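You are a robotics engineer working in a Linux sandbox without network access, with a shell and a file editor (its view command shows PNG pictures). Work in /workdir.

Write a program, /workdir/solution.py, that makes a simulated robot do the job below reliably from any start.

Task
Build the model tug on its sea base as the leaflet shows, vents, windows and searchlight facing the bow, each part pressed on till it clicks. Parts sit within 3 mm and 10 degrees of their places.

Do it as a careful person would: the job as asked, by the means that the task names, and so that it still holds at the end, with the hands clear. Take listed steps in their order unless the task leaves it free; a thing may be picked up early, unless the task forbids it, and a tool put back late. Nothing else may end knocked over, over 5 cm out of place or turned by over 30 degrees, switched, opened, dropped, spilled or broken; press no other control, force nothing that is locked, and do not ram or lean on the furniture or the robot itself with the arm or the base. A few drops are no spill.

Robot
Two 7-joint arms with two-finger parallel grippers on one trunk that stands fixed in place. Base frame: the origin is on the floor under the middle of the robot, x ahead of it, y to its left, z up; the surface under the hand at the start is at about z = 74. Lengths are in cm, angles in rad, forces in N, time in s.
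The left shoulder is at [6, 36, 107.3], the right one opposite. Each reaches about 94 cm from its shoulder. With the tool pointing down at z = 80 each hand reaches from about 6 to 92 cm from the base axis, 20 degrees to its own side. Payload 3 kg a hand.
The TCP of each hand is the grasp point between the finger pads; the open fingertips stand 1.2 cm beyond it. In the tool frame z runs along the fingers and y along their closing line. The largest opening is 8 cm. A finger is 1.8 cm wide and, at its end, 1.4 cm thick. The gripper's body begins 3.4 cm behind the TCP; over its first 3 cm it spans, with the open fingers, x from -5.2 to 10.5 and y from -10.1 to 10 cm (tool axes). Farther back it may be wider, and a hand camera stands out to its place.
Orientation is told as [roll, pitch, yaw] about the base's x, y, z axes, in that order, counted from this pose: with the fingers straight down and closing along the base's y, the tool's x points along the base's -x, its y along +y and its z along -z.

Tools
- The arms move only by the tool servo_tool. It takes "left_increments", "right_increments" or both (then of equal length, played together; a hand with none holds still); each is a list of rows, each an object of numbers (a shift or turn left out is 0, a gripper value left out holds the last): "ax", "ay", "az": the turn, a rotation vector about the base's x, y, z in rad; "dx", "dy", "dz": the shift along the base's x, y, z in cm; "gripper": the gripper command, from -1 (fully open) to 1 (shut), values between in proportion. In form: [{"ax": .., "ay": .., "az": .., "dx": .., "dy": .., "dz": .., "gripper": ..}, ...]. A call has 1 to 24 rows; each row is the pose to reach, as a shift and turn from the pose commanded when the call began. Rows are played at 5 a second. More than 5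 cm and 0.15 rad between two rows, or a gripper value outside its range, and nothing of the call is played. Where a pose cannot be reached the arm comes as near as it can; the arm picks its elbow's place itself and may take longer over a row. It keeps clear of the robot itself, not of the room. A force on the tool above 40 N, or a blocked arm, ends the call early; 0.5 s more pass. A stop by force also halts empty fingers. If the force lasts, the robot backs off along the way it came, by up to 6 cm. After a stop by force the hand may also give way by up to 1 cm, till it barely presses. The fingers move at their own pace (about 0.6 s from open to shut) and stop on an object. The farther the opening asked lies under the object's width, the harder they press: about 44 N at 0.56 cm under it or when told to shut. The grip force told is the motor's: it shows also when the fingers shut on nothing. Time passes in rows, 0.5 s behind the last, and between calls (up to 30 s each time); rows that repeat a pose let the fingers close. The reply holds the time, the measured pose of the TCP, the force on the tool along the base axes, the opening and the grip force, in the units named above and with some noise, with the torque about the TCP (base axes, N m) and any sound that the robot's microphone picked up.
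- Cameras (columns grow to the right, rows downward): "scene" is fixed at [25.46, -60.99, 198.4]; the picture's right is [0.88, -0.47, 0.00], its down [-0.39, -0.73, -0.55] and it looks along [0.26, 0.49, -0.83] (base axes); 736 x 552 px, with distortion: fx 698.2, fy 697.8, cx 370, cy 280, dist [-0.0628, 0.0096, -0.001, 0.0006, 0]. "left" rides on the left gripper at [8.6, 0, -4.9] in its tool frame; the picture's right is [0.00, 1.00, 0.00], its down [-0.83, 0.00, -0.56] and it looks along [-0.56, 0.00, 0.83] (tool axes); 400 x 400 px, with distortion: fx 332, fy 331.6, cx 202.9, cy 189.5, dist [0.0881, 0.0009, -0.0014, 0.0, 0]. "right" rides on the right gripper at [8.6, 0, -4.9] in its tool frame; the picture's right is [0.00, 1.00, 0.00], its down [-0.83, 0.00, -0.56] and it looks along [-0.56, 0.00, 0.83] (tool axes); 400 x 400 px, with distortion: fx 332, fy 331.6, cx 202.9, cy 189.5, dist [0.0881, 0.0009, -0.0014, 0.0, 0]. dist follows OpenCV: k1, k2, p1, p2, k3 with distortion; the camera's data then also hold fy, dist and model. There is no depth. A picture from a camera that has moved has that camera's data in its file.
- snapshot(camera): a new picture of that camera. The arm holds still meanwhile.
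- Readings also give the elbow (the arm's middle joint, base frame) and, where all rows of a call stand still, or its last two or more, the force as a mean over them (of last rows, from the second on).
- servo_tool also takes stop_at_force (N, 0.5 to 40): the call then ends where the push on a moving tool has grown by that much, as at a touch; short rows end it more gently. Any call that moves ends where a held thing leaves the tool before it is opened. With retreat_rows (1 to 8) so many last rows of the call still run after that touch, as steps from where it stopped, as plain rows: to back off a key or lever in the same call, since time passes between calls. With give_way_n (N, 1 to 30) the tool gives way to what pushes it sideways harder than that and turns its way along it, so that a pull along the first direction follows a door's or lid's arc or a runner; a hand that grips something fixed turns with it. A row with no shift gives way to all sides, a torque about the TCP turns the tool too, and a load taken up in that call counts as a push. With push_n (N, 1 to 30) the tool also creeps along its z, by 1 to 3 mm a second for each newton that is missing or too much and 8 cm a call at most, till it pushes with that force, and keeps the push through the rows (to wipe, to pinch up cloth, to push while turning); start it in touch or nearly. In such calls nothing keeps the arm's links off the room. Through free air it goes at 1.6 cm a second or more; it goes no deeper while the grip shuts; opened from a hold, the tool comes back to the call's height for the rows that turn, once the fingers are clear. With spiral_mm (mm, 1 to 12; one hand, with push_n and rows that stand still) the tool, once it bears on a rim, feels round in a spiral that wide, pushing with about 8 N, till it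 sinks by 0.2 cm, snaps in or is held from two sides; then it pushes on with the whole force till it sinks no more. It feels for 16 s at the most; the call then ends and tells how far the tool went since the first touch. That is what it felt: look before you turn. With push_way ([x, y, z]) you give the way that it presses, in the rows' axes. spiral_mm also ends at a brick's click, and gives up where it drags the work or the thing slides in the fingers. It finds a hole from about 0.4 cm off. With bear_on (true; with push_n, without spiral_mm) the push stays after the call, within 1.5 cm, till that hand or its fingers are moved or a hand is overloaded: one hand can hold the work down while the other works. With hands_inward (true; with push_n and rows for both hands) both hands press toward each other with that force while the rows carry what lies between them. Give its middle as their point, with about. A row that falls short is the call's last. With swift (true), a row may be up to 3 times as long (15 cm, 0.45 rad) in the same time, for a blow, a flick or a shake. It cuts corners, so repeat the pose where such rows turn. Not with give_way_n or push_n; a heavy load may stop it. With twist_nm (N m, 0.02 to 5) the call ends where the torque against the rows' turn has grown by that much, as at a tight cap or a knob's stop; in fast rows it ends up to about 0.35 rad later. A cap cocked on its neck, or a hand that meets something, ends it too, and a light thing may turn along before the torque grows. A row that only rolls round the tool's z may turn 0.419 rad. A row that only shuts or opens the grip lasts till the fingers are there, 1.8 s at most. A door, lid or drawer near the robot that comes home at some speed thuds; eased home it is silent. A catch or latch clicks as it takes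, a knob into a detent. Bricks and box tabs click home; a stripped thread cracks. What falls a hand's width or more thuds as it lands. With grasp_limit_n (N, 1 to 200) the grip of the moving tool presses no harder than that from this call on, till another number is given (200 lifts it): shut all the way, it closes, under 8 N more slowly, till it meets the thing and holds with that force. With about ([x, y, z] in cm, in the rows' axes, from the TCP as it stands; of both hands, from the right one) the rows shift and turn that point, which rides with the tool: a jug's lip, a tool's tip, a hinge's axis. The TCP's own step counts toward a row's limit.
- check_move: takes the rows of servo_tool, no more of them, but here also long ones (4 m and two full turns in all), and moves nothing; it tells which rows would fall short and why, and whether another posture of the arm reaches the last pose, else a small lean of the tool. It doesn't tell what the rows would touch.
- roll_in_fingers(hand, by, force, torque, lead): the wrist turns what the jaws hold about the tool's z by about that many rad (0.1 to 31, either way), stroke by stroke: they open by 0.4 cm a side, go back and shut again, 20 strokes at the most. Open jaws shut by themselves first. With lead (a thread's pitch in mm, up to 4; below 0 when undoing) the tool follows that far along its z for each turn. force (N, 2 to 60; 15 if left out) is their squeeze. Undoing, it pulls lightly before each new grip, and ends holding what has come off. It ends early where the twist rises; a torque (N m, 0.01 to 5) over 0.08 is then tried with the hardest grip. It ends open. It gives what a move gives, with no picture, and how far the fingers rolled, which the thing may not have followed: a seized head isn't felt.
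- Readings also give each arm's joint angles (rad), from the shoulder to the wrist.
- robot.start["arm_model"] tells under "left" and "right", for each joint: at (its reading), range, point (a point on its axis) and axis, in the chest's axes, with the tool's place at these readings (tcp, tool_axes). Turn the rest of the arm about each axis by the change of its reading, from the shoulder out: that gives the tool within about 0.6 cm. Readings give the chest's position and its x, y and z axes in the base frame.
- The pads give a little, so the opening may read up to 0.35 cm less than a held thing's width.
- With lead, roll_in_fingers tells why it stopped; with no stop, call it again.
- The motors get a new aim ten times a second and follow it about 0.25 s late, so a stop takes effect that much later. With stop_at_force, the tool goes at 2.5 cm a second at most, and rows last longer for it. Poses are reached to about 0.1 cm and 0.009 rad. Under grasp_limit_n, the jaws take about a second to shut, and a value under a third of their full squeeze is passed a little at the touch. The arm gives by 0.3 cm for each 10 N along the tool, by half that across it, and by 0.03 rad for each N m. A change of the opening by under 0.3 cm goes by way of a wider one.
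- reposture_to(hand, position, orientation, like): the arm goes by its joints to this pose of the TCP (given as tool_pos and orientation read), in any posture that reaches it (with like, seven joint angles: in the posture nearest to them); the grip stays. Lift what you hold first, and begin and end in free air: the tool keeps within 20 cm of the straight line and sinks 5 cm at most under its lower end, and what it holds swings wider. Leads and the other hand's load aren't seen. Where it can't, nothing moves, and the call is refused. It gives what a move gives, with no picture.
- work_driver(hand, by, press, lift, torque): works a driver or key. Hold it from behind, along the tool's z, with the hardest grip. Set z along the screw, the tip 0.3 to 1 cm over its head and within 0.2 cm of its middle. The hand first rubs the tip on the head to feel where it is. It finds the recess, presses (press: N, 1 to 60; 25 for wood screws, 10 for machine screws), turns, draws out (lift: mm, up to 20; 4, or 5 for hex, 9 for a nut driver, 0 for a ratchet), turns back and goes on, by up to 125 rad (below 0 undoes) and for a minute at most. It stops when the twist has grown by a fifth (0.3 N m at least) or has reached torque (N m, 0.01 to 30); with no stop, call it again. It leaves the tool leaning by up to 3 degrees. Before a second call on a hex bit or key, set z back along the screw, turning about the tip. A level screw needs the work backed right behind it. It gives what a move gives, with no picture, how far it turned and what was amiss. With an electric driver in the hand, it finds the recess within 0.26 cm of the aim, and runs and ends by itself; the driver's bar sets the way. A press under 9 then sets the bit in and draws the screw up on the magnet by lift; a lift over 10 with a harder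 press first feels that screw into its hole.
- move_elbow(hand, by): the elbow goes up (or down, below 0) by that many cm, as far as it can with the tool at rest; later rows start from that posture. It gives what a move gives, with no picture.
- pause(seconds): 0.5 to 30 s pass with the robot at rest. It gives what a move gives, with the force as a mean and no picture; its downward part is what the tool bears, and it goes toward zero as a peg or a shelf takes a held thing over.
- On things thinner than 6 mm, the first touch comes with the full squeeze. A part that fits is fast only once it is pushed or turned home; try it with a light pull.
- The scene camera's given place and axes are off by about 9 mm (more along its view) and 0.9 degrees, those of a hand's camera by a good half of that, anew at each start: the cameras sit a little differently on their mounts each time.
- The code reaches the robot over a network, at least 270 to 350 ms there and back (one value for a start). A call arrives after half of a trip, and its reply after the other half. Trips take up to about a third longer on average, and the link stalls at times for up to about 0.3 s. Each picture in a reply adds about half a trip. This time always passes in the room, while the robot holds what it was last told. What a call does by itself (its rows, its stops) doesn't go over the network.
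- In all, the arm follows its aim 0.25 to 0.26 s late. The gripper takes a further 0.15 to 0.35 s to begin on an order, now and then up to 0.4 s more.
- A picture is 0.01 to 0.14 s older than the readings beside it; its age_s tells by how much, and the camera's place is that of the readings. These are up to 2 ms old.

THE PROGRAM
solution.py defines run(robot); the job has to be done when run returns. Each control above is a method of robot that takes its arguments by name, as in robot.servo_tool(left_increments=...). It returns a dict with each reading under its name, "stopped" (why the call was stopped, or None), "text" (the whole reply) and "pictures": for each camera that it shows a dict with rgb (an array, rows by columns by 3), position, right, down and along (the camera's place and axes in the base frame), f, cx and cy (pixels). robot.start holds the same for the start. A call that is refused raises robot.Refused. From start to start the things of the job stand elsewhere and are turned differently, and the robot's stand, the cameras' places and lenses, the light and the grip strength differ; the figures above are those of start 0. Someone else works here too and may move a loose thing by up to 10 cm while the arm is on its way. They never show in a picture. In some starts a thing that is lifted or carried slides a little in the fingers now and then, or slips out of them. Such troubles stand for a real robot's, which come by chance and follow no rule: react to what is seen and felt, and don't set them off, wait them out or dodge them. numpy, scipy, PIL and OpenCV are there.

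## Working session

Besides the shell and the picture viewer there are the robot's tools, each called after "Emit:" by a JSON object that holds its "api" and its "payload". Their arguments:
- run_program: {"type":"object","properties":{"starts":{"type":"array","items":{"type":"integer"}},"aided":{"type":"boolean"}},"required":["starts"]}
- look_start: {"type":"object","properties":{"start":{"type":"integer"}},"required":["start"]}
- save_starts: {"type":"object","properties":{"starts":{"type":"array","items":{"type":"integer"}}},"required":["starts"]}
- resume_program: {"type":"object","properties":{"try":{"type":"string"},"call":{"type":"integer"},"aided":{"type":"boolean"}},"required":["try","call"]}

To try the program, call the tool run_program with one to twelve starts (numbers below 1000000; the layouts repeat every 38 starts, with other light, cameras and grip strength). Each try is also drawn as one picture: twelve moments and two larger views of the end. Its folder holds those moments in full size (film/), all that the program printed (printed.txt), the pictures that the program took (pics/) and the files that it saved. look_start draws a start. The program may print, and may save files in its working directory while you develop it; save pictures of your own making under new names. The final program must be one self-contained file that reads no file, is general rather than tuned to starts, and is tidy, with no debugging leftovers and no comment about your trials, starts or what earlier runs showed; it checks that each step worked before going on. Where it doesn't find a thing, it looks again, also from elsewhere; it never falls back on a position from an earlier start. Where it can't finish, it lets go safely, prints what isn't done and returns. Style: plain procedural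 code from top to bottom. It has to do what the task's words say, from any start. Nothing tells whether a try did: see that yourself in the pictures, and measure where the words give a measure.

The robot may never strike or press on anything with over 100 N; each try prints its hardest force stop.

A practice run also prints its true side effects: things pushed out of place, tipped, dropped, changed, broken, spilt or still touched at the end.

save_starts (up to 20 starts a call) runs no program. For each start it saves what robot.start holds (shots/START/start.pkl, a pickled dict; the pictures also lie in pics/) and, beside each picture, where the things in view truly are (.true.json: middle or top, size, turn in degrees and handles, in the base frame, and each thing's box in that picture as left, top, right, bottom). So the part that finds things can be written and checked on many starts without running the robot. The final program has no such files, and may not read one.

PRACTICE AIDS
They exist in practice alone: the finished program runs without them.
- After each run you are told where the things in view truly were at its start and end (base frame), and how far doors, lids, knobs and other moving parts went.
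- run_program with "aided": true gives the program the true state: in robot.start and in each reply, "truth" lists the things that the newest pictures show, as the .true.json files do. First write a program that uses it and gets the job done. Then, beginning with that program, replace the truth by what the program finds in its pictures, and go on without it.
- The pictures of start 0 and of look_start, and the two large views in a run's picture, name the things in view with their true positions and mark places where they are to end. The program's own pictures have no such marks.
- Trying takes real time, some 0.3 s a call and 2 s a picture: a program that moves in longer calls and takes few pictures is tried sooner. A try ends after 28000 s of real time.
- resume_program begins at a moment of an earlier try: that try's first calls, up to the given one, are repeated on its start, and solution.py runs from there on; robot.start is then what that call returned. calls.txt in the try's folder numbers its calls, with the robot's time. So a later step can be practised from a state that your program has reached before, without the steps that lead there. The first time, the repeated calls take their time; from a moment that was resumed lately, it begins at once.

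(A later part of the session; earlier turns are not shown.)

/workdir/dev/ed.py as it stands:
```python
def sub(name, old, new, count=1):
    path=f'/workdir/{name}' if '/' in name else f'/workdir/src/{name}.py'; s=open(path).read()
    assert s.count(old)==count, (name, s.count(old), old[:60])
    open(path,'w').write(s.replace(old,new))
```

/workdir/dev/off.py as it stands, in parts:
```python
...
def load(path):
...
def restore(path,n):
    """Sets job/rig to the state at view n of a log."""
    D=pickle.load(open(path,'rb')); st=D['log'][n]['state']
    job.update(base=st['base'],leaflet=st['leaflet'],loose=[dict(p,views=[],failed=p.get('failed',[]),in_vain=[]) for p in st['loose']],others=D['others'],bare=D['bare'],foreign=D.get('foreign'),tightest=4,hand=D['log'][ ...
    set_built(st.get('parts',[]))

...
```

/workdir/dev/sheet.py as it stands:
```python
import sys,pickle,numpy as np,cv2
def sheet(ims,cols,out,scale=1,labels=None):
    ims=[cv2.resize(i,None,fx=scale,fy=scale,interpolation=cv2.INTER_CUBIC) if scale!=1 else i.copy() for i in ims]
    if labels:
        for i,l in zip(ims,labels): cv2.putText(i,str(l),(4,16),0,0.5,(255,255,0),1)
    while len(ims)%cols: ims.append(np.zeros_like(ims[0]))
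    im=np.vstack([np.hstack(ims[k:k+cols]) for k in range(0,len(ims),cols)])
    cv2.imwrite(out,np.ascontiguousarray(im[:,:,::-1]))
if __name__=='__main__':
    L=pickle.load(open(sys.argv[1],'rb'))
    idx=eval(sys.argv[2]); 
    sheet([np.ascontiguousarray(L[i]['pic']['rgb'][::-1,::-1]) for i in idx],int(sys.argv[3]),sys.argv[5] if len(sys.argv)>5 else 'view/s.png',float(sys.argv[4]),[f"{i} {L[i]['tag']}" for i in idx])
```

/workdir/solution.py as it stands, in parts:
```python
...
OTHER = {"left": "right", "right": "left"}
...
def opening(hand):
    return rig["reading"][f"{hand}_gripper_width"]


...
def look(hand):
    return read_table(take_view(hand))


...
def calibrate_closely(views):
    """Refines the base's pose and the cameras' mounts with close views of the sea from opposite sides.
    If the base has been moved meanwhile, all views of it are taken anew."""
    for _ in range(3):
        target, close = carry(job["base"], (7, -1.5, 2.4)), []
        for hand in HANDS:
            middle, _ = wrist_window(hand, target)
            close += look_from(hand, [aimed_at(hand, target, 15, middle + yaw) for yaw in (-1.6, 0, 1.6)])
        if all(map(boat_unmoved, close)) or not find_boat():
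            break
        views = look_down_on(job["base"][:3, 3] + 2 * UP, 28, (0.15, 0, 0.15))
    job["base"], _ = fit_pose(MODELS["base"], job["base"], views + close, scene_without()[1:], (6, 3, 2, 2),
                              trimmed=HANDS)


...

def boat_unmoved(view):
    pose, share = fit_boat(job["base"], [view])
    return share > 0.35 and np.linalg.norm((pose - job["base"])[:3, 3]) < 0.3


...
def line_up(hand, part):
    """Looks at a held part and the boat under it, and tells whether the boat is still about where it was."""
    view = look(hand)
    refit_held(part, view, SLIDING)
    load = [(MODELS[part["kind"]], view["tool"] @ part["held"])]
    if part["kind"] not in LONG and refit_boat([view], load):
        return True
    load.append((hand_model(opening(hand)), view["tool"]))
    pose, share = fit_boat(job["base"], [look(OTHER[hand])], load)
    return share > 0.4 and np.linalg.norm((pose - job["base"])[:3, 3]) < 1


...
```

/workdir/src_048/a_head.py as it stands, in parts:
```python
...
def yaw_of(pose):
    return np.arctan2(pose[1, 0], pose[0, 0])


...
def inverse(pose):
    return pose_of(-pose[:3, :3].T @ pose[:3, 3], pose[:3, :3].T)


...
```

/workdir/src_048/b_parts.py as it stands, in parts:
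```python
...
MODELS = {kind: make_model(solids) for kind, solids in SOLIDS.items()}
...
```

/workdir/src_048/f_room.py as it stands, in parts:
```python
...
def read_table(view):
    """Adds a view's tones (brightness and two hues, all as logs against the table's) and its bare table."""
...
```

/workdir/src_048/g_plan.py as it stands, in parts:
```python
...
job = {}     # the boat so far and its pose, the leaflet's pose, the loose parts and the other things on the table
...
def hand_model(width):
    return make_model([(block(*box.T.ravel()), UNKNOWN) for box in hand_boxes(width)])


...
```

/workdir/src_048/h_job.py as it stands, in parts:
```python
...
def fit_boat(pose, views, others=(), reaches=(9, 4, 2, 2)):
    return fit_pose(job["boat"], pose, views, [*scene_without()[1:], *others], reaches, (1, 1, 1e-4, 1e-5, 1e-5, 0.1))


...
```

```bash
cd /workdir && cat > dev/t69.py <<'EOF'
exec(open('/workdir/dev/off.py').read())
for p in (sorted(glob.glob('runs/048_*/log.pkl'))+sorted(glob.glob('runs/047_*/log.pkl'))+sorted(glob.glob('runs/045_*/log.pkl')))[int(sys.argv[1])::2]:
    log,T=load(p); [read_table(v) for v in log[:16]]; out=[]
    for n,v in enumerate(log):
        if v['tag']=='line_up' and log[n-1]['tag']=='line_up' and log[n-1]['call']==v['call']-1:
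            restore(p,n); part=[q for q in job['loose'] if q['held'] is not None][0]; w=log[n-1]
            load_=[(MODELS[part['kind']],w['tool']@part['held']),(hand_model(w['width']),w['tool'])]
            pose,share=fit_boat(job['base'],[read_table(v)],load_); d=inverse(job['base'])@pose
            out.append(f"{part['kind'][:4]} {share:.2f}/{np.linalg.norm(d[:3,3]):.2f}/{abs(yaw_of(d)):.3f}")
    print(p[5:17],' '.join(out),flush=True)
EOF
export OPENBLAS_NUM_THREADS=1; (python3 dev/t69.py 0 > /tmp/a0 2>&1 & python3 dev/t69.py 1 > /tmp/a1 2>&1; wait); cat /tmp/a0 /tmp/a1
```

```text
048_start103 hull 0.76/0.08/0.006 deck 0.76/0.10/0.011
048_start153 hull 0.81/0.05/0.007 deck 0.75/0.04/0.005
048_start155 hull 0.76/0.09/0.000 deck 0.83/0.14/0.008
048_start157 hull 0.78/0.07/0.008 deck 0.66/0.10/0.005
047_start102 hull 0.80/0.19/0.013 deck 0.74/0.07/0.000
047_start114 hull 0.80/0.06/0.005 deck 0.73/0.11/0.010
047_start132 hull 0.81/0.08/0.001 deck 0.83/0.13/0.004
047_start134 hull 0.78/0.11/0.008 deck 0.73/0.03/0.000
047_start136 hull 0.83/0.06/0.001 deck 0.81/0.11/0.012
047_start138 hull 0.80/0.08/0.016 deck 0.67/0.18/0.004
045_start82/ hull 0.71/0.08/0.008 deck 0.74/0.01/0.008
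045_start84/ hull 0.87/0.15/0.000 deck 0.85/0.13/0.011
045_start86/ hull 0.79/0.04/0.005 deck 0.76/0.04/0.011
045_start88/ hull 0.86/0.17/0.023 deck 0.77/0.20/0.016
045_start90/ hull 0.87/0.21/0.007 deck 0.86/0.28/0.008
045_start92/ hull 0.87/0.16/0.003 deck 0.80/0.20/0.005
048_start152 hull 0.77/0.12/0.010 deck 0.73/0.17/0.006
048_start154 hull 0.80/0.10/0.004 deck 0.75/0.11/0.012
048_start156 hull 0.78/0.06/0.003 deck 0.77/0.03/0.006
048_start158 hull 0.80/0.13/0.002 deck 0.78/0.09/0.006
047_start103 
047_start117 hull 0.85/0.06/0.000 deck 0.81/0.01/0.013
047_start133 hull 0.73/0.26/0.018 hull 0.72/0.22/0.018 deck 0.77/0.08/0.016
047_start135 hull 0.90/0.13/0.005 deck 0.84/0.22/0.013
047_start137 hull 0.89/0.14/0.004 deck 0.81/0.16/0.005
047_start139 hull 0.80/0.13/0.001 deck 0.75/0.06/0.009
045_start83/ hull 0.86/0.18/0.004 deck 0.76/0.04/0.014
045_start85/ hull 0.87/0.05/0.002 deck 0.82/0.11/0.010
045_start87/ hull 0.85/0.13/0.001 deck 0.76/0.13/0.014
045_start89/ hull 0.61/0.28/0.019 deck 0.78/0.39/0.019
045_start91/ hull 0.85/0.15/0.003 deck 0.81/0.21/0.011
045_start93/ hull 0.69/0.10/0.005 deck 0.65/0.09/0.007
```

```bash
cd /workdir && cat > /tmp/e3.py <<'EOF'
exec(open('/workdir/dev/ed.py').read())
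sub('h_job','''def boat_unmoved(view):
    pose, share = fit_boat(job["base"], [view])
    return share > 0.35 and np.linalg.norm((pose - job["base"])[:3, 3]) < 0.3
''','''def boat_unmoved(view, enough, others=()):
    """Whether a view shows a large enough share of the boat's edges where they were."""
    pose, share = fit_boat(job["base"], [view], others)
    change = inverse(job["base"]) @ pose
    return share > enough and np.linalg.norm(change[:3, 3]) < 0.5 and abs(yaw_of(change)) < 0.035
''')
sub('h_job','all(map(boat_unmoved, close))','all(boat_unmoved(view, 0.35) for view in close)')
sub('h_job','''    load.append((hand_model(opening(hand)), view["tool"]))
    pose, share = fit_boat(job["base"], [look(OTHER[hand])], load)
    return share > 0.4 and np.linalg.norm((pose - job["base"])[:3, 3]) < 1
''','''    return boat_unmoved(look(OTHER[hand]), 0.55, [*load, (hand_model(opening(hand)), view["tool"])])
''')
EOF
python3 /tmp/e3.py; awk 'length>120' src/*.py; ./build.sh; python3 -m pyflakes solution.py 2>/dev/null; grep -n "open(\|print(\|truth\|^class \|import " solution.py; cat src/b_parts.py
```

```text
1910 solution.py
2:from itertools import product
3:from operator import itemgetter
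5:import cv2
6:import numpy as np
7:from scipy.spatial import ConvexHull, cKDTree
8:from scipy.spatial.transform import Rotation
1896:        print("Not done: the sea base or the leaflet was not found.")
1901:        print("The robot refused a move:", refusal)
1906:        print("Not done:", ", ".join(name for name, _, _ in steps_left()))
1908:        print("Not done: a joint has not clicked.")
1910:        print("All joints have clicked, but the last look does not show the boat where it was built.")


# ---------------------------------------------------------------- the kit
# A part's origin is the middle of its underside and its x points to the bow. Colours are multiples of the table's.

WHITE, GREY, BLACK = (2.0, 1.9, 1.7), (1.6, 1.52, 1.38), (0.35, 0.35, 0.35)
BRASS, WOOD, DARK_WOOD = (1.8, 1.48, 0.82), (1.1, 0.72, 0.5), (0.45, 0.37, 0.33)
RED, YELLOW, GREEN = (1.6, 0.55, 0.48), (2.0, 1.52, 0.5), (0.42, 0.72, 0.5)
PINE, GLASS, SEA = (1.3, 0.92, 0.6), (1.5, 1.65, 1.65), (0.7, 1.15, 1.25)
UNKNOWN = (np.nan, np.nan, np.nan)

SEA_OUTLINE = [(-15.86, 3.7), (-15.42, 5.15), (-14.3, 6.19), (-12.94, 6.65), (11.08, 6.65), (12.73, 6.36),
               (14.63, 5.09), (15.61, 3.26), (15.84, 1.67)]
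HULL_OUTLINE = [(-12.95, 0), (-12.5, 0.8), (-11.7, 1.45), (-10, 2.1), (-8, 2.5), (-5, 2.72), (0, 2.78), (3, 2.7),
                (5.5, 2.5), (8, 2.03), (10.5, 1.17), (12.95, 0)]
BOAT_OUTLINE = [(-1.73, 0), (-1.2, 0.47), (-0.6, 0.75), (0, 0.8), (0.6, 0.75), (1.2, 0.47), (1.73, 0)]

SOLIDS = {
    "base": [(loft(SEA_OUTLINE, [(0, 1.038, 1.086), (1.73, 1.038, 1.086)]), DARK_WOOD),
             (loft(SEA_OUTLINE, [(1.73, 1, 1), (2.4, 1, 1)]), SEA),
             (block(-3.5, 3.5, -7.3, -7, 0.34, 1.5), BRASS),
             (peg(-5, 1.2, 2.4, 4.0, 1.38, 0.9), GREY), (peg(5.5, 1.2, 2.4, 1.16, 1.38, 0.9), GREY),
             (peg(9.2, -4.3, 2.4, 0.78, 0.78, 0.7), GREY)],
    "hull": [(loft(HULL_OUTLINE, [(0, 0.95, 0.92), (0.74, 0.962, 0.94)]), (0.75, 0.32, 0.28)),
             (loft(HULL_OUTLINE, [(0.74, 0.962, 0.94), (2.5, 0.992, 0.987)]), GREEN),
             (loft(HULL_OUTLINE, [(2.5, 0.992, 0.987), (2.9, 0.998, 0.997)]), GREY),
             (loft(HULL_OUTLINE, [(2.9, 0.998, 0.997), (3.0, 1, 1)]), GREEN),
             (loft(HULL_OUTLINE, [(2.9, 0.97, 0.9), (3.01, 0.97, 0.9)]), (1.15, 0.95, 0.72)),
             (peg(-9.8, 0, 3, 0.84, 1.26, 0.5), GREY), (peg(-3.5, 0, 3, 2.85, 1.25, 0.7), GREY),
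             (peg(4.2, 0, 3, 1.03, 1.25, 0.7), GREY), (peg(9.1, 0, 3, 0.62, 0.62, 0.9), GREY)],
    "deckhouse": [(block(-6.85, 6.85, -1.77, 1.77, 0, 2.2), WHITE), (block(4, 5, -1.79, 1.79, 0.12, 1.86), WOOD),
                  *[(lathe([(-1.79, 0.33), (1.79, 0.33)], 1, (x, 0, 1.25), 10), BLACK) for x in (-5.2, -3, -0.8, 1.4)],
                  (peg(-5.1, 0, 2.2, 1.18, 0.43, 0.55), GREY), (peg(1, 0, 2.2, 0.89, 0.89, 0.87), GREY),
                  *[(peg(-2.2, y, 2.2, 0.39, 0.39, 0.68), GREY) for y in (-1.05, 1.05)],
                  (peg(4.7, 0, 2.2, 1.37, 0.98, 0.57), GREY)],
    "vent": [(lathe([(0, 0.69), (0.18, 0.69)]), WHITE), (lathe([(0.18, 0.56), (3.09, 0.56)]), WHITE),
             (lathe([(-0.66, 0.19), (-0.4, 0.55), (0, 0.71), (0.66, 0.75)], 0, (0, 0, 3.09)), WHITE),
             (lathe([(0.56, 0.63), (0.68, 0.63)], 0, (0, 0, 3.09)), RED)],
    "lifeboat": [(loft(BOAT_OUTLINE, [(0, 0.82, 0.86), (1.29, 1, 1)]), (1.9, 1.0, 0.5)),
                 *[(block(x - 0.07, x + 0.07, -0.75, 0.75, 1.25, 1.33), WHITE) for x in (-0.6, 0.6)]],
    "smokestack": [(lathe([(0, 1.24), (0.3, 1.24)]), YELLOW), (lathe([(0.3, 1.1), (4.6, 1.1)]), YELLOW),
                   (lathe([(3.58, 1.12), (4.09, 1.12)]), RED), (lathe([(4.6, 1.13), (5.83, 1.13)]), BLACK)],
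    "wheelhouse": [(block(-1.57, 1.57, -1.67, 1.67, 0, 2.6), WOOD),
                   (block(0.1, 1.3, -1.69, 1.69, 1.29, 2.3), GLASS),
                   *[(block(1.4, 1.59, y - 0.4, y + 0.4, 1.29, 2.3), GLASS) for y in (-1.05, 0, 1.05)],
                   (peg(0, 0, 2.6, 1.18, 0.77, 0.52), GREY)],
    "roof": [(block(-1.9, 1.9, -1.96, 1.96, 0, 0.92), (1.18, 1.18, 1.14)),
             (lathe([(0.92, 0.15), (1.76, 0.15)], 2, (0.8, 0, 0), 8), BRASS),
             (lathe([(0.31, 0.49), (1.28, 0.49)], 0, (0, 0, 1.76)), BRASS),
             (lathe([(1.28, 0.38), (1.33, 0.38)], 0, (0, 0, 1.76)), WHITE)],
    "mast": [(block(-0.73, 0.73, -0.73, 0.73, 0, 1.73), PINE), (lathe([(1.73, 0.36), (9.19, 0.23)], sides=12), PINE),
             (lathe([(9.19, 0.29), (9.7, 0.29)], sides=12), BRASS),
             (lathe([(-1.71, 0.155), (1.71, 0.155)], 1, (0, 0, 7.38), 8), PINE)],
    "winch": [(block(-0.99, 0.99, -1.28, 1.28, 0, 0.74), BLACK),
              *[(block(-0.78, 0.78, y * 1.07, y * 1.29, 0.74, 2.05), BLACK) for y in (-1, 1)],
              (lathe([(-1.07, 0.59), (1.07, 0.59)], 1, (0, 0, 1.42)), BRASS)],
    "buoy": [(lathe([(0, 1.15), (1.2, 1.15)]), RED), (lathe([(1.2, 0.8), (3.19, 0.27)]), RED),
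             (lathe([(3.19, 0.39), (3.77, 0.39)], sides=12), WHITE)],
    "leaflet": [(block(0, 21, -21.8, 21.8, 0, 4), (0.7, 0.5, 0.36)),
                (np.array([(x, y, z) for x, z in ((0.5, 4.4), (0.6, 4), (19.7, 4), (19.7, 30.6)) for y in (-21, 21)]),
                 GREY)],
}
MODELS = {kind: make_model(solids) for kind, solids in SOLIDS.items()}

# The leaflet's steps: the part's name, its kind and its seat in the sea base's frame.
STEPS = [("hull", "hull", (0, 1.2, 2.4)),
         ("deckhouse", "deckhouse", (0, 1.2, 5.4)),
         ("port vent", "vent", (-2.2, 2.25, 7.6)),
         ("starboard vent", "vent", (-2.2, 0.15, 7.6)),
         ("lifeboat", "lifeboat", (-5.1, 1.2, 7.6)),
         ("smokestack", "smokestack", (1, 1.2, 7.6)),
         ("wheelhouse", "wheelhouse", (5, 1.2, 7.6)),
         ("roof", "roof", (5, 1.2, 10.2)),
         ("mast", "mast", (9.1, 1.2, 5.4)),
         ("winch", "winch", (-9.8, 1.2, 5.4)),
         ("buoy", "buoy", (9.2, -4.3, 2.4))]
# How many turns of a part fit its peg alike. The round ones have a square socket underneath.
SYMMETRY = {"lifeboat": 2, "mast": 2, "winch": 2, "smokestack": 4, "buoy": 4}
ROUND = ("smokestack", "buoy")
LONG = ("hull", "deckhouse")
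SLENDER = ("vent", "smokestack", "mast")  # these line up with the pads, so the closing line has to be level
# The quarter turns after which a part looks nearly the same.
LOOKALIKES = {"hull": (0, 2), "deckhouse": (0, 2), "vent": (0, 1, 2, 3), "wheelhouse": (0, 1, 2, 3),
              "roof": (0, 1, 2, 3), "mast": (0, 1), "winch": (0, 1)}
# Ways to hold a standing part: the fingers' closing line (degrees from the bow), the TCP's x and z, the part's width
# there, and how much less the grip is liked.
ALL_ROUND = range(0, 180, 15)
GRIPS = {"hull": [(90, 0, 2.3, 5.6, 0), (90, 2.5, 2.3, 5.5, 1), (90, -3, 2.3, 5.5, 1)],
         "deckhouse": [(90, x, 1.6, 3.55, 0.4 * abs(x)) for x in (0, -2, 2, -4, 4)],
         "vent": [(angle, 0, 2.05, 1.2, 1.5 * (angle % 90 > 0)) for angle in ALL_ROUND],
         "lifeboat": [(90, 0, 1.45, 1.55, 0), (0, 0, 1.45, 3.4, 2)],
         "smokestack": [(angle, 0, 5.1, 2.25, 0) for angle in ALL_ROUND],
         "wheelhouse": [(90, 0, 2.0, 3.35, 0), (0, 0, 2.0, 3.15, 1)],
         "roof": [(90, 0, 1.35, 3.92, 0), (0, 0, 1.35, 3.8, 1)],
         "mast": [(0, 0, 7.9, 0.5, 0), *[(angle, 0, 9.0, 0.5, 2) for angle in range(0, 180, 30)]],
         "winch": [(90, 0, 1.6, 2.57, 0), (0, 0, 1.5, 1.9, 1.5)],
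         "buoy": [(angle, 0, 1.35, 2.3, 0) for angle in ALL_ROUND]}
# Where fingertips can press on a seated part: x, z and the fingers' opening.
TOUCHES = {"hull": [(0.8, 3, 0), (-12.1, 3, 0), (-5.6, 3, 4.1)],
           "deckhouse": [(-0.7, 2.2, 0), (-5.1, 2.2, 2.2), (-5.8, 2.2, 2.2)],
           "vent": [(0.1, 3.8, 0), (-0.3, 3.8, 0)], "lifeboat": [(0, 1.33, 0)], "smokestack": [(0, 5.83, 0)],
           "wheelhouse": [(0, 3.12, 0)], "roof": [(0, 0.92, 1.8)], "mast": [(0, 9.7, 0)], "winch": [(0, 2.05, 0)],
           "buoy": [(0, 3.77, 0)]}
# With its roof on, the wheelhouse is pinched from both sides instead.
PINCH = [(0, 0.5, 5.0)]
# Where a part that has fallen over is held (x and z), and how tall the peg under each part is.
LYING_GRIPS = {"hull": (0, 1.5), "deckhouse": (-0.6, 1.1), "vent": (0, 3.1), "lifeboat": (0, 0.7),
               "smokestack": (0, 4.3), "wheelhouse": (0, 1.8), "roof": (0, 0.5), "mast": (0, 4.6),
               "winch": (0, 1.3), "buoy": (0, 0.8)}
PEG_HEIGHTS = {"hull": 0.9, "deckhouse": 0.7, "vent": 0.68, "lifeboat": 0.55, "smokestack": 0.87, "wheelhouse": 0.57,
               "roof": 0.52, "mast": 0.9, "winch": 0.5, "buoy": 0.7}
# Small joints click under a light push; a harder one levers the joints below them open.
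PUSH = {"hull": 10, "deckhouse": 6, "roof": 2}
LIGHT_PUSH = 3
CARRIERS = ("hull", "deckhouse", "wheelhouse")


def stances_of(kind):
    """The poses in which a part can rest on a table, the standing one first."""
    model, count = MODELS[kind], 24 if kind in ROUND else SYMMETRY.get(kind, 1)
    if "stances" not in model:
        model["stances"] = [np.eye(4)]
        for rotation in Rotation.random(200, random_state=0).as_matrix():
            rotation = tipped_to_rest(model, rotation)
            ups = np.array([turn(UP * 2 * np.pi * k / count) @ rotation[2] for k in range(count)])
            if max((ups @ stance[2, :3]).max() for stance in model["stances"]) < np.cos(0.5):
                model["stances"].append(set_down(model, rotation))
    return model["stances"]
```

```bash
cd /workdir && rm -rf src_050 && cp -r src src_050 && md5sum solution.py && tail -5 solution.py
```

```text
26f1acfa03873e43eccd200e0e5568e3  solution.py
        print("Not done:", ", ".join(name for name, _, _ in steps_left()))
    elif open_joints() > 0:
        print("Not done: a joint has not clicked.")
    elif not in_view:
        print("All joints have clicked, but the last look does not show the boat where it was built.")
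```

Emit:
{"api": "run_program", "payload": {"starts": [28,29,30,31,32,33,34,35,36,37]}}

```text
start 28: the program ran to its end; ended at 1074 s after 428 calls; force stops 0; side effects: none; picture: runs/050_start28/film.png
truly, at the start (base frame, cm): model sea base middle [60.1, -9.8, 75.6], turned -87.0 degrees; model hull middle [76.6, 4.1, 76.0], turned -95.0 degrees; deckhouse middle [64.2, 15.8, 75.5], turned 103.0 degrees; wheelhouse middle [42.5, 25.1, 75.5], turned -164.0 degrees; wheelhouse roof middle [47.0, 14.8, 75.1], turned 101.0 degrees; cowl vent middle [70.8, -39.0, 75.9], turned 123.0 degrees; cowl vent middle [69.0, -35.4, 75.9], turned 59.0 degrees; model smokestack middle [61.6, -41.4, 76.9], turned 127.0 degrees; lifeboat middle [47.6, -5.6, 74.6], turned -77.0 degrees; model winch middle [71.5, -16.0, 75.0], turned 100.0 degrees; model mast middle [49.5, -40.9, 78.8], turned 160.0 degrees; model buoy middle [76.4, 24.7, 75.9], turned 126.0 degrees; pointer knob middle [56.2, -50.0, 75.0], turned -55.0 degrees; small green-based valve middle [64.1, -49.1, 77.5], turned -110.0 degrees; model leaflet middle [93.4, -7.0, 91.3], turned -90.0 degrees; pointer knob middle [56.2, -56.6, 75.0], turned -115.0 degrees
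truly, at the end (base frame, cm): model sea base middle [60.1, -9.8, 75.6], turned -87.0 degrees; model hull middle [61.3, -9.7, 78.4], turned -87.0 degrees; deckhouse middle [61.3, -9.7, 81.0], turned -87.0 degrees; wheelhouse middle [61.5, -14.7, 83.2], turned -87.0 degrees; wheelhouse roof middle [61.5, -14.7, 85.4], turned -87.0 degrees; cowl vent middle [60.1, -7.6, 83.6], turned -86.0 degrees; cowl vent middle [62.2, -7.5, 83.6], turned -88.0 degrees; model smokestack middle [61.3, -10.7, 84.6], turned -87.0 degrees; lifeboat middle [61.0, -4.6, 82.3], turned -87.0 degrees; model winch middle [60.7, 0.1, 80.5], turned -86.0 degrees; model mast middle [61.8, -18.8, 84.3], turned -88.0 degrees; model buoy middle [56.2, -19.2, 78.3], turned 90.0 degrees; pointer knob middle [56.2, -50.0, 75.0], turned -55.0 degrees; small green-based valve middle [64.1, -49.1, 77.5], turned -110.0 degrees; black-based power valve middle [70.1, -49.1, 79.6], turned -125.0 degrees; red speaker capsule middle [48.8, 40.0, 74.8], turned -90.0 degrees

start 29: the program ran to its end; ended at 790 s after 315 calls; force stops 0; side effects: none; picture: runs/050_start29/film.png
truly, at the start (base frame, cm): model sea base middle [58.9, 10.8, 75.6], turned -137.0 degrees; model hull middle [87.2, 15.0, 76.0], turned -88.0 degrees; deckhouse middle [90.1, 41.7, 75.5], turned -133.0 degrees; wheelhouse middle [70.1, 41.2, 75.5], turned 16.0 degrees; wheelhouse roof middle [80.4, 38.8, 75.1], turned 89.0 degrees; cowl vent middle [79.4, -11.5, 75.9], turned -150.0 degrees; cowl vent middle [75.2, -14.5, 75.9], turned 56.0 degrees; model smokestack middle [79.7, 19.9, 76.9], turned -180.0 degrees; lifeboat middle [65.5, -15.9, 74.6], turned 103.0 degrees; model winch middle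 [54.4, -13.5, 75.0], turned -45.0 degrees; model mast middle [89.1, -7.2, 78.8], turned -144.0 degrees; model buoy middle [57.6, 45.0, 75.9], turned -176.0 degrees; small green-based valve middle [74.1, -29.1, 77.5], turned -110.0 degrees; black-based power valve middle [80.1, -29.1, 79.6], turned -125.0 degrees; pointer knob middle [66.2, -30.0, 75.0], turned -55.0 degrees; small green-based valve middle [74.1, -35.5, 77.5], turned -60.0 degrees
truly, at the end (base frame, cm): model sea base middle [58.9, 10.8, 75.6], turned -138.0 degrees; model hull middle [59.7, 9.9, 78.4], turned -138.0 degrees; deckhouse middle [59.7, 9.9, 81.0], turned -138.0 degrees; wheelhouse middle [56.0, 6.6, 83.2], turned -138.0 degrees; wheelhouse roof middle [56.0, 6.6, 85.4], turned -137.0 degrees; cowl vent middle [60.6, 12.2, 83.6], turned -137.0 degrees; cowl vent middle [62.1, 10.6, 83.6], turned -138.0 degrees; model smokestack middle [59.0, 9.2, 84.6], turned 41.0 degrees; lifeboat middle [63.5, 13.4, 82.3], turned 43.0 degrees; model winch middle [67.0, 16.5, 80.5], turned -138.0 degrees; model mast middle [53.0, 3.8, 84.3], turned -137.0 degrees; model buoy middle [49.2, 7.8, 78.3], turned 41.0 degrees; pointer knob middle [66.2, -30.0, 75.0], turned -55.0 degrees; small green-based valve middle [74.1, -29.1, 77.5], turned -110.0 degrees

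start 30: the program ran to its end; ended at 1001 s after 418 calls; force stops 0; side effects: none; picture: runs/050_start30/film.png
truly, at the start (base frame, cm): model sea base middle [49.5, -7.0, 75.6], turned 96.0 degrees; model hull middle [77.3, -10.4, 76.0], turned -89.0 degrees; deckhouse middle [70.7, 12.3, 75.5], turned 179.0 degrees; wheelhouse middle [59.4, 16.7, 75.5], turned 57.0 degrees; wheelhouse roof middle [66.3, -3.3, 75.1], turned 68.0 degrees; cowl vent middle [63.1, -25.6, 75.9], turned -73.0 degrees; cowl vent middle [69.4, -24.4, 75.9], turned 133.0 degrees; model smokestack middle [78.2, -32.2, 76.9], turned -77.0 degrees; lifeboat middle [69.4, -11.0, 74.6], turned 3.0 degrees; model winch middle [64.4, -41.1, 75.0], turned -108.0 degrees; model mast middle [71.3, -40.3, 78.8], turned -177.0 degrees; model buoy middle [83.1, 25.6, 75.9], turned 162.0 degrees; pointer knob middle [56.2, -50.0, 75.0], turned -55.0 degrees; small green-based valve middle [64.1, -49.1, 77.5], turned -110.0 degrees; pointer knob middle [56.2, -56.6, 75.0], turned -115.0 degrees; model leaflet middle [93.4, -7.0, 91.3], turned -90.0 degrees
truly, at the end (base frame, cm): model sea base middle [49.4, -7.0, 75.6], turned 96.0 degrees; model hull middle [48.2, -7.1, 78.4], turned 96.0 degrees; deckhouse middle [48.2, -7.1, 81.0], turned 96.0 degrees; wheelhouse middle [47.7, -2.1, 83.2], turned 96.0 degrees; wheelhouse roof middle [47.7, -2.1, 85.4], turned 96.0 degrees; cowl vent middle [47.4, -9.4, 83.6], turned 95.0 degrees; cowl vent middle [49.5, -9.2, 83.6], turned 92.0 degrees; model smokestack middle [48.1, -6.1, 84.6], turned 6.0 degrees; lifeboat middle [48.7, -12.2, 82.3], turned 96.0 degrees; model winch middle [49.2, -16.9, 80.5], turned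 96.0 degrees; model mast middle [47.3, 1.9, 84.3], turned -76.0 degrees; model buoy middle [52.7, 2.6, 78.3], turned -175.0 degrees; red speaker capsule middle [48.8, 40.0, 74.8], turned -90.0 degrees; pointer knob middle [56.2, -50.0, 75.0], turned -55.0 degrees; small green-based valve middle [64.1, -49.1, 77.5], turned -110.0 degrees

start 31: the program ran to its end; ended at 1185 s after 452 calls; force stops 0; side effects: none; picture: runs/050_start31/film.png
truly, at the start (base frame, cm): model sea base middle [62.2, 13.0, 75.6], turned -90.0 degrees; model hull middle [76.6, 7.7, 76.0], turned 78.0 degrees; deckhouse middle [81.3, 41.4, 75.5], turned -116.0 degrees; wheelhouse middle [49.8, 12.2, 75.5], turned 22.0 degrees; wheelhouse roof middle [58.4, 38.5, 75.1], turned -102.0 degrees; cowl vent middle [61.7, -21.6, 75.9], turned -120.0 degrees; cowl vent middle [51.3, -15.3, 75.9], turned -52.0 degrees; model smokestack middle [46.0, -5.8, 76.9], turned -84.0 degrees; lifeboat middle [44.2, 1.4, 74.6], turned -58.0 degrees; model winch middle [50.6, 0.3, 75.0], turned -3.0 degrees; model mast middle [62.6, -11.6, 78.8], turned 78.0 degrees; model buoy middle [65.0, 40.8, 75.9], turned -39.0 degrees; small green-based valve middle [64.1, -29.1, 77.5], turned -110.0 degrees; black-based power valve middle [70.1, -29.1, 79.6], turned -125.0 degrees; pointer knob middle [56.2, -30.0, 75.0], turned -55.0 degrees; small green-based valve middle [64.1, -35.5, 77.5], turned -60.0 degrees
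truly, at the end (base frame, cm): model sea base middle [62.1, 13.0, 75.6], turned -90.0 degrees; model hull middle [63.3, 13.0, 78.4], turned -90.0 degrees; deckhouse middle [63.3, 13.0, 81.0], turned -90.0 degrees; wheelhouse middle [63.3, 8.0, 83.2], turned -90.0 degrees; wheelhouse roof middle [63.3, 8.0, 85.4], turned -90.0 degrees; cowl vent middle [62.3, 15.2, 83.6], turned -91.0 degrees; cowl vent middle [64.4, 15.2, 83.6], turned -91.0 degrees; model smokestack middle [63.3, 12.0, 84.6], turned -91.0 degrees; lifeboat middle [63.3, 18.1, 82.3], turned -90.0 degrees; model winch middle [63.3, 22.8, 80.5], turned -90.0 degrees; model mast middle [63.3, 3.9, 84.3], turned 90.0 degrees; model buoy middle [57.8, 3.9, 78.3], turned -89.0 degrees; small green-based valve middle [64.1, -29.1, 77.5], turned -110.0 degrees; black-based power valve middle [70.1, -29.1, 79.6], turned -125.0 degrees; pointer knob middle [56.2, -30.0, 75.0], turned -55.0 degrees; small green-based valve middle [64.1, -35.5, 77.5], turned -60.0 degrees

start 32: the program ran to its end; ended at 933 s after 377 calls; force stops 0; side effects: none; picture: runs/050_start32/film.png
truly, at the start (base frame, cm): model sea base middle [56.5, -12.5, 75.6], turned 20.0 degrees; model hull middle [80.5, -7.0, 76.0], turned -94.0 degrees; deckhouse middle [64.7, 13.4, 75.5], turned 109.0 degrees; wheelhouse middle [47.3, 7.0, 75.5], turned -87.0 degrees; wheelhouse roof middle [50.8, 19.3, 75.1], turned -149.0 degrees; cowl vent middle [65.6, -36.2, 75.9], turned -90.0 degrees; cowl vent middle [79.8, -36.6, 75.9], turned -147.0 degrees; model smokestack middle [55.1, -33.2, 76.9], turned 167.0 degrees; lifeboat middle [77.1, -28.2, 74.6], turned -178.0 degrees; model winch middle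 [58.3, -41.4, 75.0], turned -48.0 degrees; model mast middle [83.7, -27.9, 78.8], turned 27.0 degrees; model buoy middle [85.5, 19.5, 75.9], turned 27.0 degrees; pointer knob middle [61.2, -50.0, 75.0], turned -55.0 degrees; pointer knob middle [61.2, -56.6, 75.0], turned -115.0 degrees; small green-based valve middle [69.1, -49.1, 77.5], turned -110.0 degrees; small green-based valve middle [69.1, -55.5, 77.5], turned -60.0 degrees
truly, at the end (base frame, cm): model sea base middle [56.4, -12.5, 75.6], turned 21.0 degrees; model hull middle [56.0, -11.3, 78.4], turned 20.0 degrees; deckhouse middle [56.0, -11.3, 81.0], turned 20.0 degrees; wheelhouse middle [60.7, -9.6, 83.2], turned 21.0 degrees; wheelhouse roof middle [60.7, -9.6, 85.4], turned 20.0 degrees; cowl vent middle [53.6, -11.1, 83.6], turned 21.0 degrees; cowl vent middle [54.3, -13.1, 83.6], turned 15.0 degrees; model smokestack middle [56.9, -11.0, 84.6], turned -160.0 degrees; lifeboat middle [51.2, -13.1, 82.3], turned -160.0 degrees; model winch middle [46.8, -14.8, 80.5], turned 21.0 degrees; model mast middle [64.5, -8.2, 84.3], turned -160.0 degrees; model buoy middle [66.5, -13.3, 78.3], turned -70.0 degrees; pointer knob middle [61.2, -50.0, 75.0], turned -55.0 degrees; small green-based valve middle [69.1, -49.1, 77.5], turned -110.0 degrees

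start 33: the program ran to its end; ended at 1425 s after 548 calls; force stops 0; side effects: none; picture: runs/050_start33/film.png
truly, at the start (base frame, cm): model sea base middle [62.1, 17.3, 75.6], turned -86.0 degrees; model hull middle [76.2, 3.6, 76.0], turned -84.0 degrees; deckhouse middle [77.7, 41.8, 75.5], turned 159.0 degrees; wheelhouse middle [45.9, 21.9, 75.5], turned 122.0 degrees; wheelhouse roof middle [46.5, 33.8, 75.1], turned -24.0 degrees; cowl vent middle [71.8, -12.5, 75.9], turned 93.0 degrees; cowl vent middle [86.2, -15.6, 75.9], turned 101.0 degrees; model smokestack middle [57.7, -13.2, 76.9], turned -158.0 degrees; lifeboat middle [86.4, -22.6, 74.6], turned -68.0 degrees; model winch middle [37.5, 0.5, 75.0], turned -158.0 degrees; model mast middle [57.5, -6.5, 78.8], turned 19.0 degrees; model buoy middle [76.3, 30.0, 75.9], turned -16.0 degrees; black-based power valve middle [70.1, -29.1, 79.6], turned -125.0 degrees; small green-based valve middle [64.1, -29.1, 77.5], turned -110.0 degrees; black-based power valve middle [76.5, -29.1, 79.6], turned -65.0 degrees; pointer knob middle [56.2, -30.0, 75.0], turned -55.0 degrees
truly, at the end (base frame, cm): model sea base middle [62.1, 17.4, 75.6], turned -86.0 degrees; model hull middle [63.3, 17.4, 78.4], turned -86.0 degrees; deckhouse middle [63.3, 17.4, 81.0], turned -86.0 degrees; wheelhouse middle [63.7, 12.5, 83.2], turned -86.0 degrees; wheelhouse roof middle [63.7, 12.5, 85.4], turned -86.0 degrees; cowl vent middle [62.1, 19.6, 83.6], turned -84.0 degrees; cowl vent middle [64.2, 19.7, 83.6], turned -86.0 degrees; model smokestack middle [63.4, 16.4, 84.6], turned -86.0 degrees; lifeboat middle [63.0, 22.5, 82.3], turned 94.0 degrees; model winch middle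 [62.6, 27.2, 80.5], turned -86.0 degrees; model mast middle [64.0, 8.4, 84.3], turned 95.0 degrees; model buoy middle [58.5, 7.9, 78.3], turned 94.0 degrees; black-based power valve middle [70.1, -29.1, 79.6], turned -125.0 degrees; pointer knob middle [56.2, -30.0, 75.0], turned -55.0 degrees; red speaker capsule middle [48.8, 60.0, 74.8], turned -90.0 degrees

start 34: the program ran to its end; ended at 794 s after 322 calls; force stops 0; side effects: none; picture: runs/050_start34/film.png
truly, at the start (base frame, cm): model sea base middle [62.2, 13.0, 75.6], turned -90.0 degrees; model hull middle [77.1, 16.0, 76.0], turned -88.0 degrees; deckhouse middle [72.6, 37.3, 75.5], turned 170.0 degrees; wheelhouse middle [47.0, 20.7, 75.5], turned -6.0 degrees; wheelhouse roof middle [48.0, 32.6, 75.1], turned -139.0 degrees; cowl vent middle [55.7, -11.1, 75.9], turned -9.0 degrees; cowl vent middle [73.1, -0.7, 75.9], turned -132.0 degrees; model smokestack middle [63.4, -16.9, 76.9], turned -51.0 degrees; lifeboat middle [80.6, -13.1, 74.6], turned 84.0 degrees; model winch middle [67.4, -7.1, 75.0], turned 137.0 degrees; model mast middle [50.1, 1.4, 78.8], turned -85.0 degrees; model buoy middle [58.8, 42.2, 75.9], turned 46.0 degrees; small green-based valve middle [64.1, -29.1, 77.5], turned -110.0 degrees; pointer knob middle [56.2, -30.0, 75.0], turned -55.0 degrees; black-based power valve middle [70.1, -29.1, 79.6], turned -125.0 degrees; small green-based valve middle [64.1, -35.5, 77.5], turned -60.0 degrees
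truly, at the end (base frame, cm): model sea base middle [62.1, 13.0, 75.6], turned -90.0 degrees; model hull middle [63.3, 13.0, 78.4], turned -90.0 degrees; deckhouse middle [63.3, 13.0, 81.0], turned -90.0 degrees; wheelhouse middle [63.3, 8.0, 83.2], turned -90.0 degrees; wheelhouse roof middle [63.3, 8.0, 85.4], turned -90.0 degrees; cowl vent middle [64.4, 15.2, 83.6], turned -91.0 degrees; cowl vent middle [62.3, 15.2, 83.6], turned -92.0 degrees; model smokestack middle [63.3, 12.0, 84.6], turned -1.0 degrees; lifeboat middle [63.4, 18.1, 82.3], turned 90.0 degrees; model winch middle [63.4, 22.8, 80.5], turned 90.0 degrees; model mast middle [63.3, 3.9, 84.3], turned -90.0 degrees; model buoy middle [57.8, 3.8, 78.3], turned 0.0 degrees; small green-based valve middle [64.1, -29.1, 77.5], turned -110.0 degrees; black-based power valve middle [70.1, -29.1, 79.6], turned -125.0 degrees; pointer knob middle [56.2, -30.0, 75.0], turned -55.0 degrees; small green-based valve middle [64.1, -35.5, 77.5], turned -60.0 degrees

start 35: the program ran to its end; ended at 1046 s after 406 calls; force stops 0; side effects: none; picture: runs/050_start35/film.png
truly, at the start (base frame, cm): model sea base middle [64.0, 17.0, 75.6], turned -93.0 degrees; model hull middle [77.0, 13.3, 76.0], turned -91.0 degrees; deckhouse middle [86.8, 41.5, 75.5], turned 9.0 degrees; wheelhouse middle [46.4, 5.2, 75.5], turned -76.0 degrees; wheelhouse roof middle [44.0, 18.5, 75.1], turned -3.0 degrees; cowl vent middle [66.9, -20.7, 75.9], turned 54.0 degrees; cowl vent middle [72.9, -19.3, 75.9], turned 142.0 degrees; model smokestack middle [41.1, 10.2, 76.9], turned -70.0 degrees; lifeboat middle [50.4, -5.2, 74.6], turned -92.0 degrees; model winch middle [58.0, -13.4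, 75.0], turned 51.0 degrees; model mast middle [79.6, -6.4, 78.8], turned -111.0 degrees; model buoy middle [74.3, 41.1, 75.9], turned 132.0 degrees; small green-based valve middle [64.1, -29.1, 77.5], turned -110.0 degrees; black-based power valve middle [70.1, -29.1, 79.6], turned -125.0 degrees; small green-based valve middle [64.1, -35.5, 77.5], turned -60.0 degrees; pointer knob middle [56.2, -30.0, 75.0], turned -55.0 degrees
truly, at the end (base frame, cm): model sea base middle [63.9, 17.0, 75.6], turned -93.0 degrees; model hull middle [65.1, 16.9, 78.4], turned -93.0 degrees; deckhouse middle [65.1, 16.9, 81.0], turned -93.0 degrees; wheelhouse middle [64.8, 11.9, 83.2], turned -94.0 degrees; wheelhouse roof middle [64.8, 11.9, 85.4], turned -94.0 degrees; cowl vent middle [66.3, 19.0, 83.6], turned -92.0 degrees; cowl vent middle [64.2, 19.1, 83.6], turned -93.0 degrees; model smokestack middle [65.1, 15.9, 84.6], turned -94.0 degrees; lifeboat middle [65.4, 22.0, 82.3], turned -93.0 degrees; model winch middle [65.6, 26.7, 80.5], turned 87.0 degrees; model mast middle [64.6, 7.8, 84.3], turned -93.0 degrees; model buoy middle [59.1, 8.0, 78.3], turned 178.0 degrees; small green-based valve middle [64.1, -29.1, 77.5], turned -110.0 degrees; black-based power valve middle [70.1, -29.1, 79.6], turned -125.0 degrees; pointer knob middle [56.2, -30.0, 75.0], turned -55.0 degrees; red speaker capsule middle [48.8, 60.0, 74.8], turned -90.0 degrees

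start 36: the program ran to its end; ended at 1166 s after 452 calls; force stops 0; side effects: none; picture: runs/050_start36/film.png
truly, at the start (base frame, cm): model sea base middle [48.5, 14.3, 75.6], turned -155.0 degrees; model hull middle [75.7, 12.5, 76.0], turned 75.0 degrees; deckhouse middle [72.3, 32.7, 75.5], turned 10.0 degrees; wheelhouse middle [79.1, 40.1, 75.5], turned -42.0 degrees; wheelhouse roof middle [54.2, 42.7, 75.1], turned 173.0 degrees; cowl vent middle [65.8, -5.1, 75.9], turned -140.0 degrees; cowl vent middle [73.4, -9.9, 75.9], turned -59.0 degrees; model smokestack middle [73.0, -21.3, 76.9], turned 168.0 degrees; lifeboat middle [57.6, -16.7, 74.6], turned 98.0 degrees; model winch middle [62.1, -2.5, 75.0], turned -178.0 degrees; model mast middle [50.4, -2.0, 78.8], turned -100.0 degrees; model buoy middle [69.4, 44.1, 75.9], turned -155.0 degrees; small green-based valve middle [64.1, -29.1, 77.5], turned -110.0 degrees; black-based power valve middle [70.1, -29.1, 79.6], turned -125.0 degrees; pointer knob middle [56.2, -30.0, 75.0], turned -55.0 degrees; black-based power valve middle [76.5, -29.1, 79.6], turned -65.0 degrees
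truly, at the end (base frame, cm): model sea base middle [48.4, 14.3, 75.6], turned -155.0 degrees; model hull middle [48.9, 13.2, 78.4], turned -155.0 degrees; deckhouse middle [48.9, 13.2, 81.0], turned -156.0 degrees; wheelhouse middle [44.3, 11.2, 83.2], turned -156.0 degrees; wheelhouse roof middle [44.3, 11.2, 85.4], turned -155.0 degrees; cowl vent middle [50.5, 15.1, 83.6], turned -158.0 degrees; cowl vent middle [51.3, 13.2, 83.6], turned -154.0 degrees; model smokestack middle [48.0, 12.8, 84.6], turned -157.0 degrees; lifeboat middle [53.5, 15.3, 82.3], turned 25.0 degrees; model winch middle [57.8, 17.3, 80.5], turned 25.0 degrees; model mast middle [40.6, 9.4, 84.3], turned -155.0 degrees; model buoy middle [38.2, 14.4, 78.3], turned -63.0 degrees; pointer knob middle [56.2, -30.0, 75.0], turned -55.0 degrees; red speaker capsule middle [48.8, 60.0, 74.8], turned -90.0 degrees; small green-based valve middle [64.1, -29.1, 77.5], turned -110.0 degrees; black-based power valve middle [70.1, -29.1, 79.6], turned -125.0 degrees

start 37: the program ran to its end; ended at 934 s after 372 calls; force stops 0; side effects: none; picture: runs/050_start37/film.png
truly, at the start (base frame, cm): model sea base middle [67.2, 18.0, 75.6], turned -90.0 degrees; model hull middle [82.8, 11.5, 76.0], turned -92.0 degrees; deckhouse middle [72.0, 46.2, 75.5], turned 155.0 degrees; wheelhouse middle [49.5, 18.6, 75.5], turned -89.0 degrees; wheelhouse roof middle [56.0, 17.1, 75.1], turned 100.0 degrees; cowl vent middle [55.4, -9.0, 75.9], turned -69.0 degrees; cowl vent middle [73.7, -10.0, 75.9], turned -75.0 degrees; model smokestack middle [64.5, -7.4, 76.9], turned -176.0 degrees; lifeboat middle [80.1, 28.8, 74.6], turned 112.0 degrees; model winch middle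 [67.9, -15.2, 75.0], turned 151.0 degrees; model mast middle [46.9, 0.2, 78.8], turned -87.0 degrees; model buoy middle [47.1, 25.0, 75.9], turned 57.0 degrees; small green-based valve middle [69.1, -24.1, 77.5], turned -110.0 degrees; pointer knob middle [61.2, -25.0, 75.0], turned -55.0 degrees; black-based power valve middle [75.1, -24.1, 79.6], turned -125.0 degrees; small green-based valve middle [69.1, -30.5, 77.5], turned -60.0 degrees
truly, at the end (base frame, cm): model sea base middle [67.1, 18.0, 75.6], turned -90.0 degrees; model hull middle [68.3, 18.0, 78.4], turned -90.0 degrees; deckhouse middle [68.3, 18.0, 81.0], turned -90.0 degrees; wheelhouse middle [68.3, 13.0, 83.2], turned -90.0 degrees; wheelhouse roof middle [68.3, 13.0, 85.4], turned -91.0 degrees; cowl vent middle [67.3, 20.2, 83.6], turned -87.0 degrees; cowl vent middle [69.4, 20.2, 83.6], turned -90.0 degrees; model smokestack middle [68.3, 17.0, 84.6], turned -1.0 degrees; lifeboat middle [68.3, 23.1, 82.3], turned -90.0 degrees; model winch middle [68.4, 27.8, 80.5], turned 90.0 degrees; model mast middle [68.3, 8.9, 84.3], turned 89.0 degrees; model buoy middle [62.8, 8.8, 78.3], turned -89.0 degrees; small green-based valve middle [69.1, -24.1, 77.5], turned -110.0 degrees; pointer knob middle [61.2, -25.0, 75.0], turned -55.0 degrees; black-based power valve middle [75.1, -24.1, 79.6], turned -125.0 degrees; small green-based valve middle [69.1, -30.5, 77.5], turned -60.0 degrees
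```

```bash
cd /workdir; ls runs/050_start30; head -5 runs/050_start30/calls.txt | cut -c1-250; sed -n 95,105p runs/050_start30/calls.txt | cut -c1-250; cat runs/050_start*/printed.txt | head; ls runs/050_start30/film; ls runs/050_start30/pics | head -5; ls runs/050_start30/pics | wc -l
```

```text
calls.txt
film
film.png
pics
printed.txt
solution.py
1 3.0 s servo_tool
2 6.6 s servo_tool
3 6.9 s snapshot
4 10.5 s servo_tool
5 10.8 s snapshot
95 234.3 s servo_tool
96 239.9 s servo_tool
97 241.6 s servo_tool
98 246.0 s servo_tool
99 246.3 s snapshot
100 249.0 s servo_tool
101 251.8 s servo_tool
102 254.6 s servo_tool
103 256.2 s servo_tool
104 258.4 s servo_tool
105 260.5 s servo_tool
00_0s.png
01_39s.png
02_64s.png
03_121s.png
04_173s.png
05_246s.png
06_307s.png
07_426s.png
08_594s.png
09_776s.png
10_863s.png
11_1001s.png
000_left.json
000_left.png
000_right.json
000_right.png
000_scene.json
176
```

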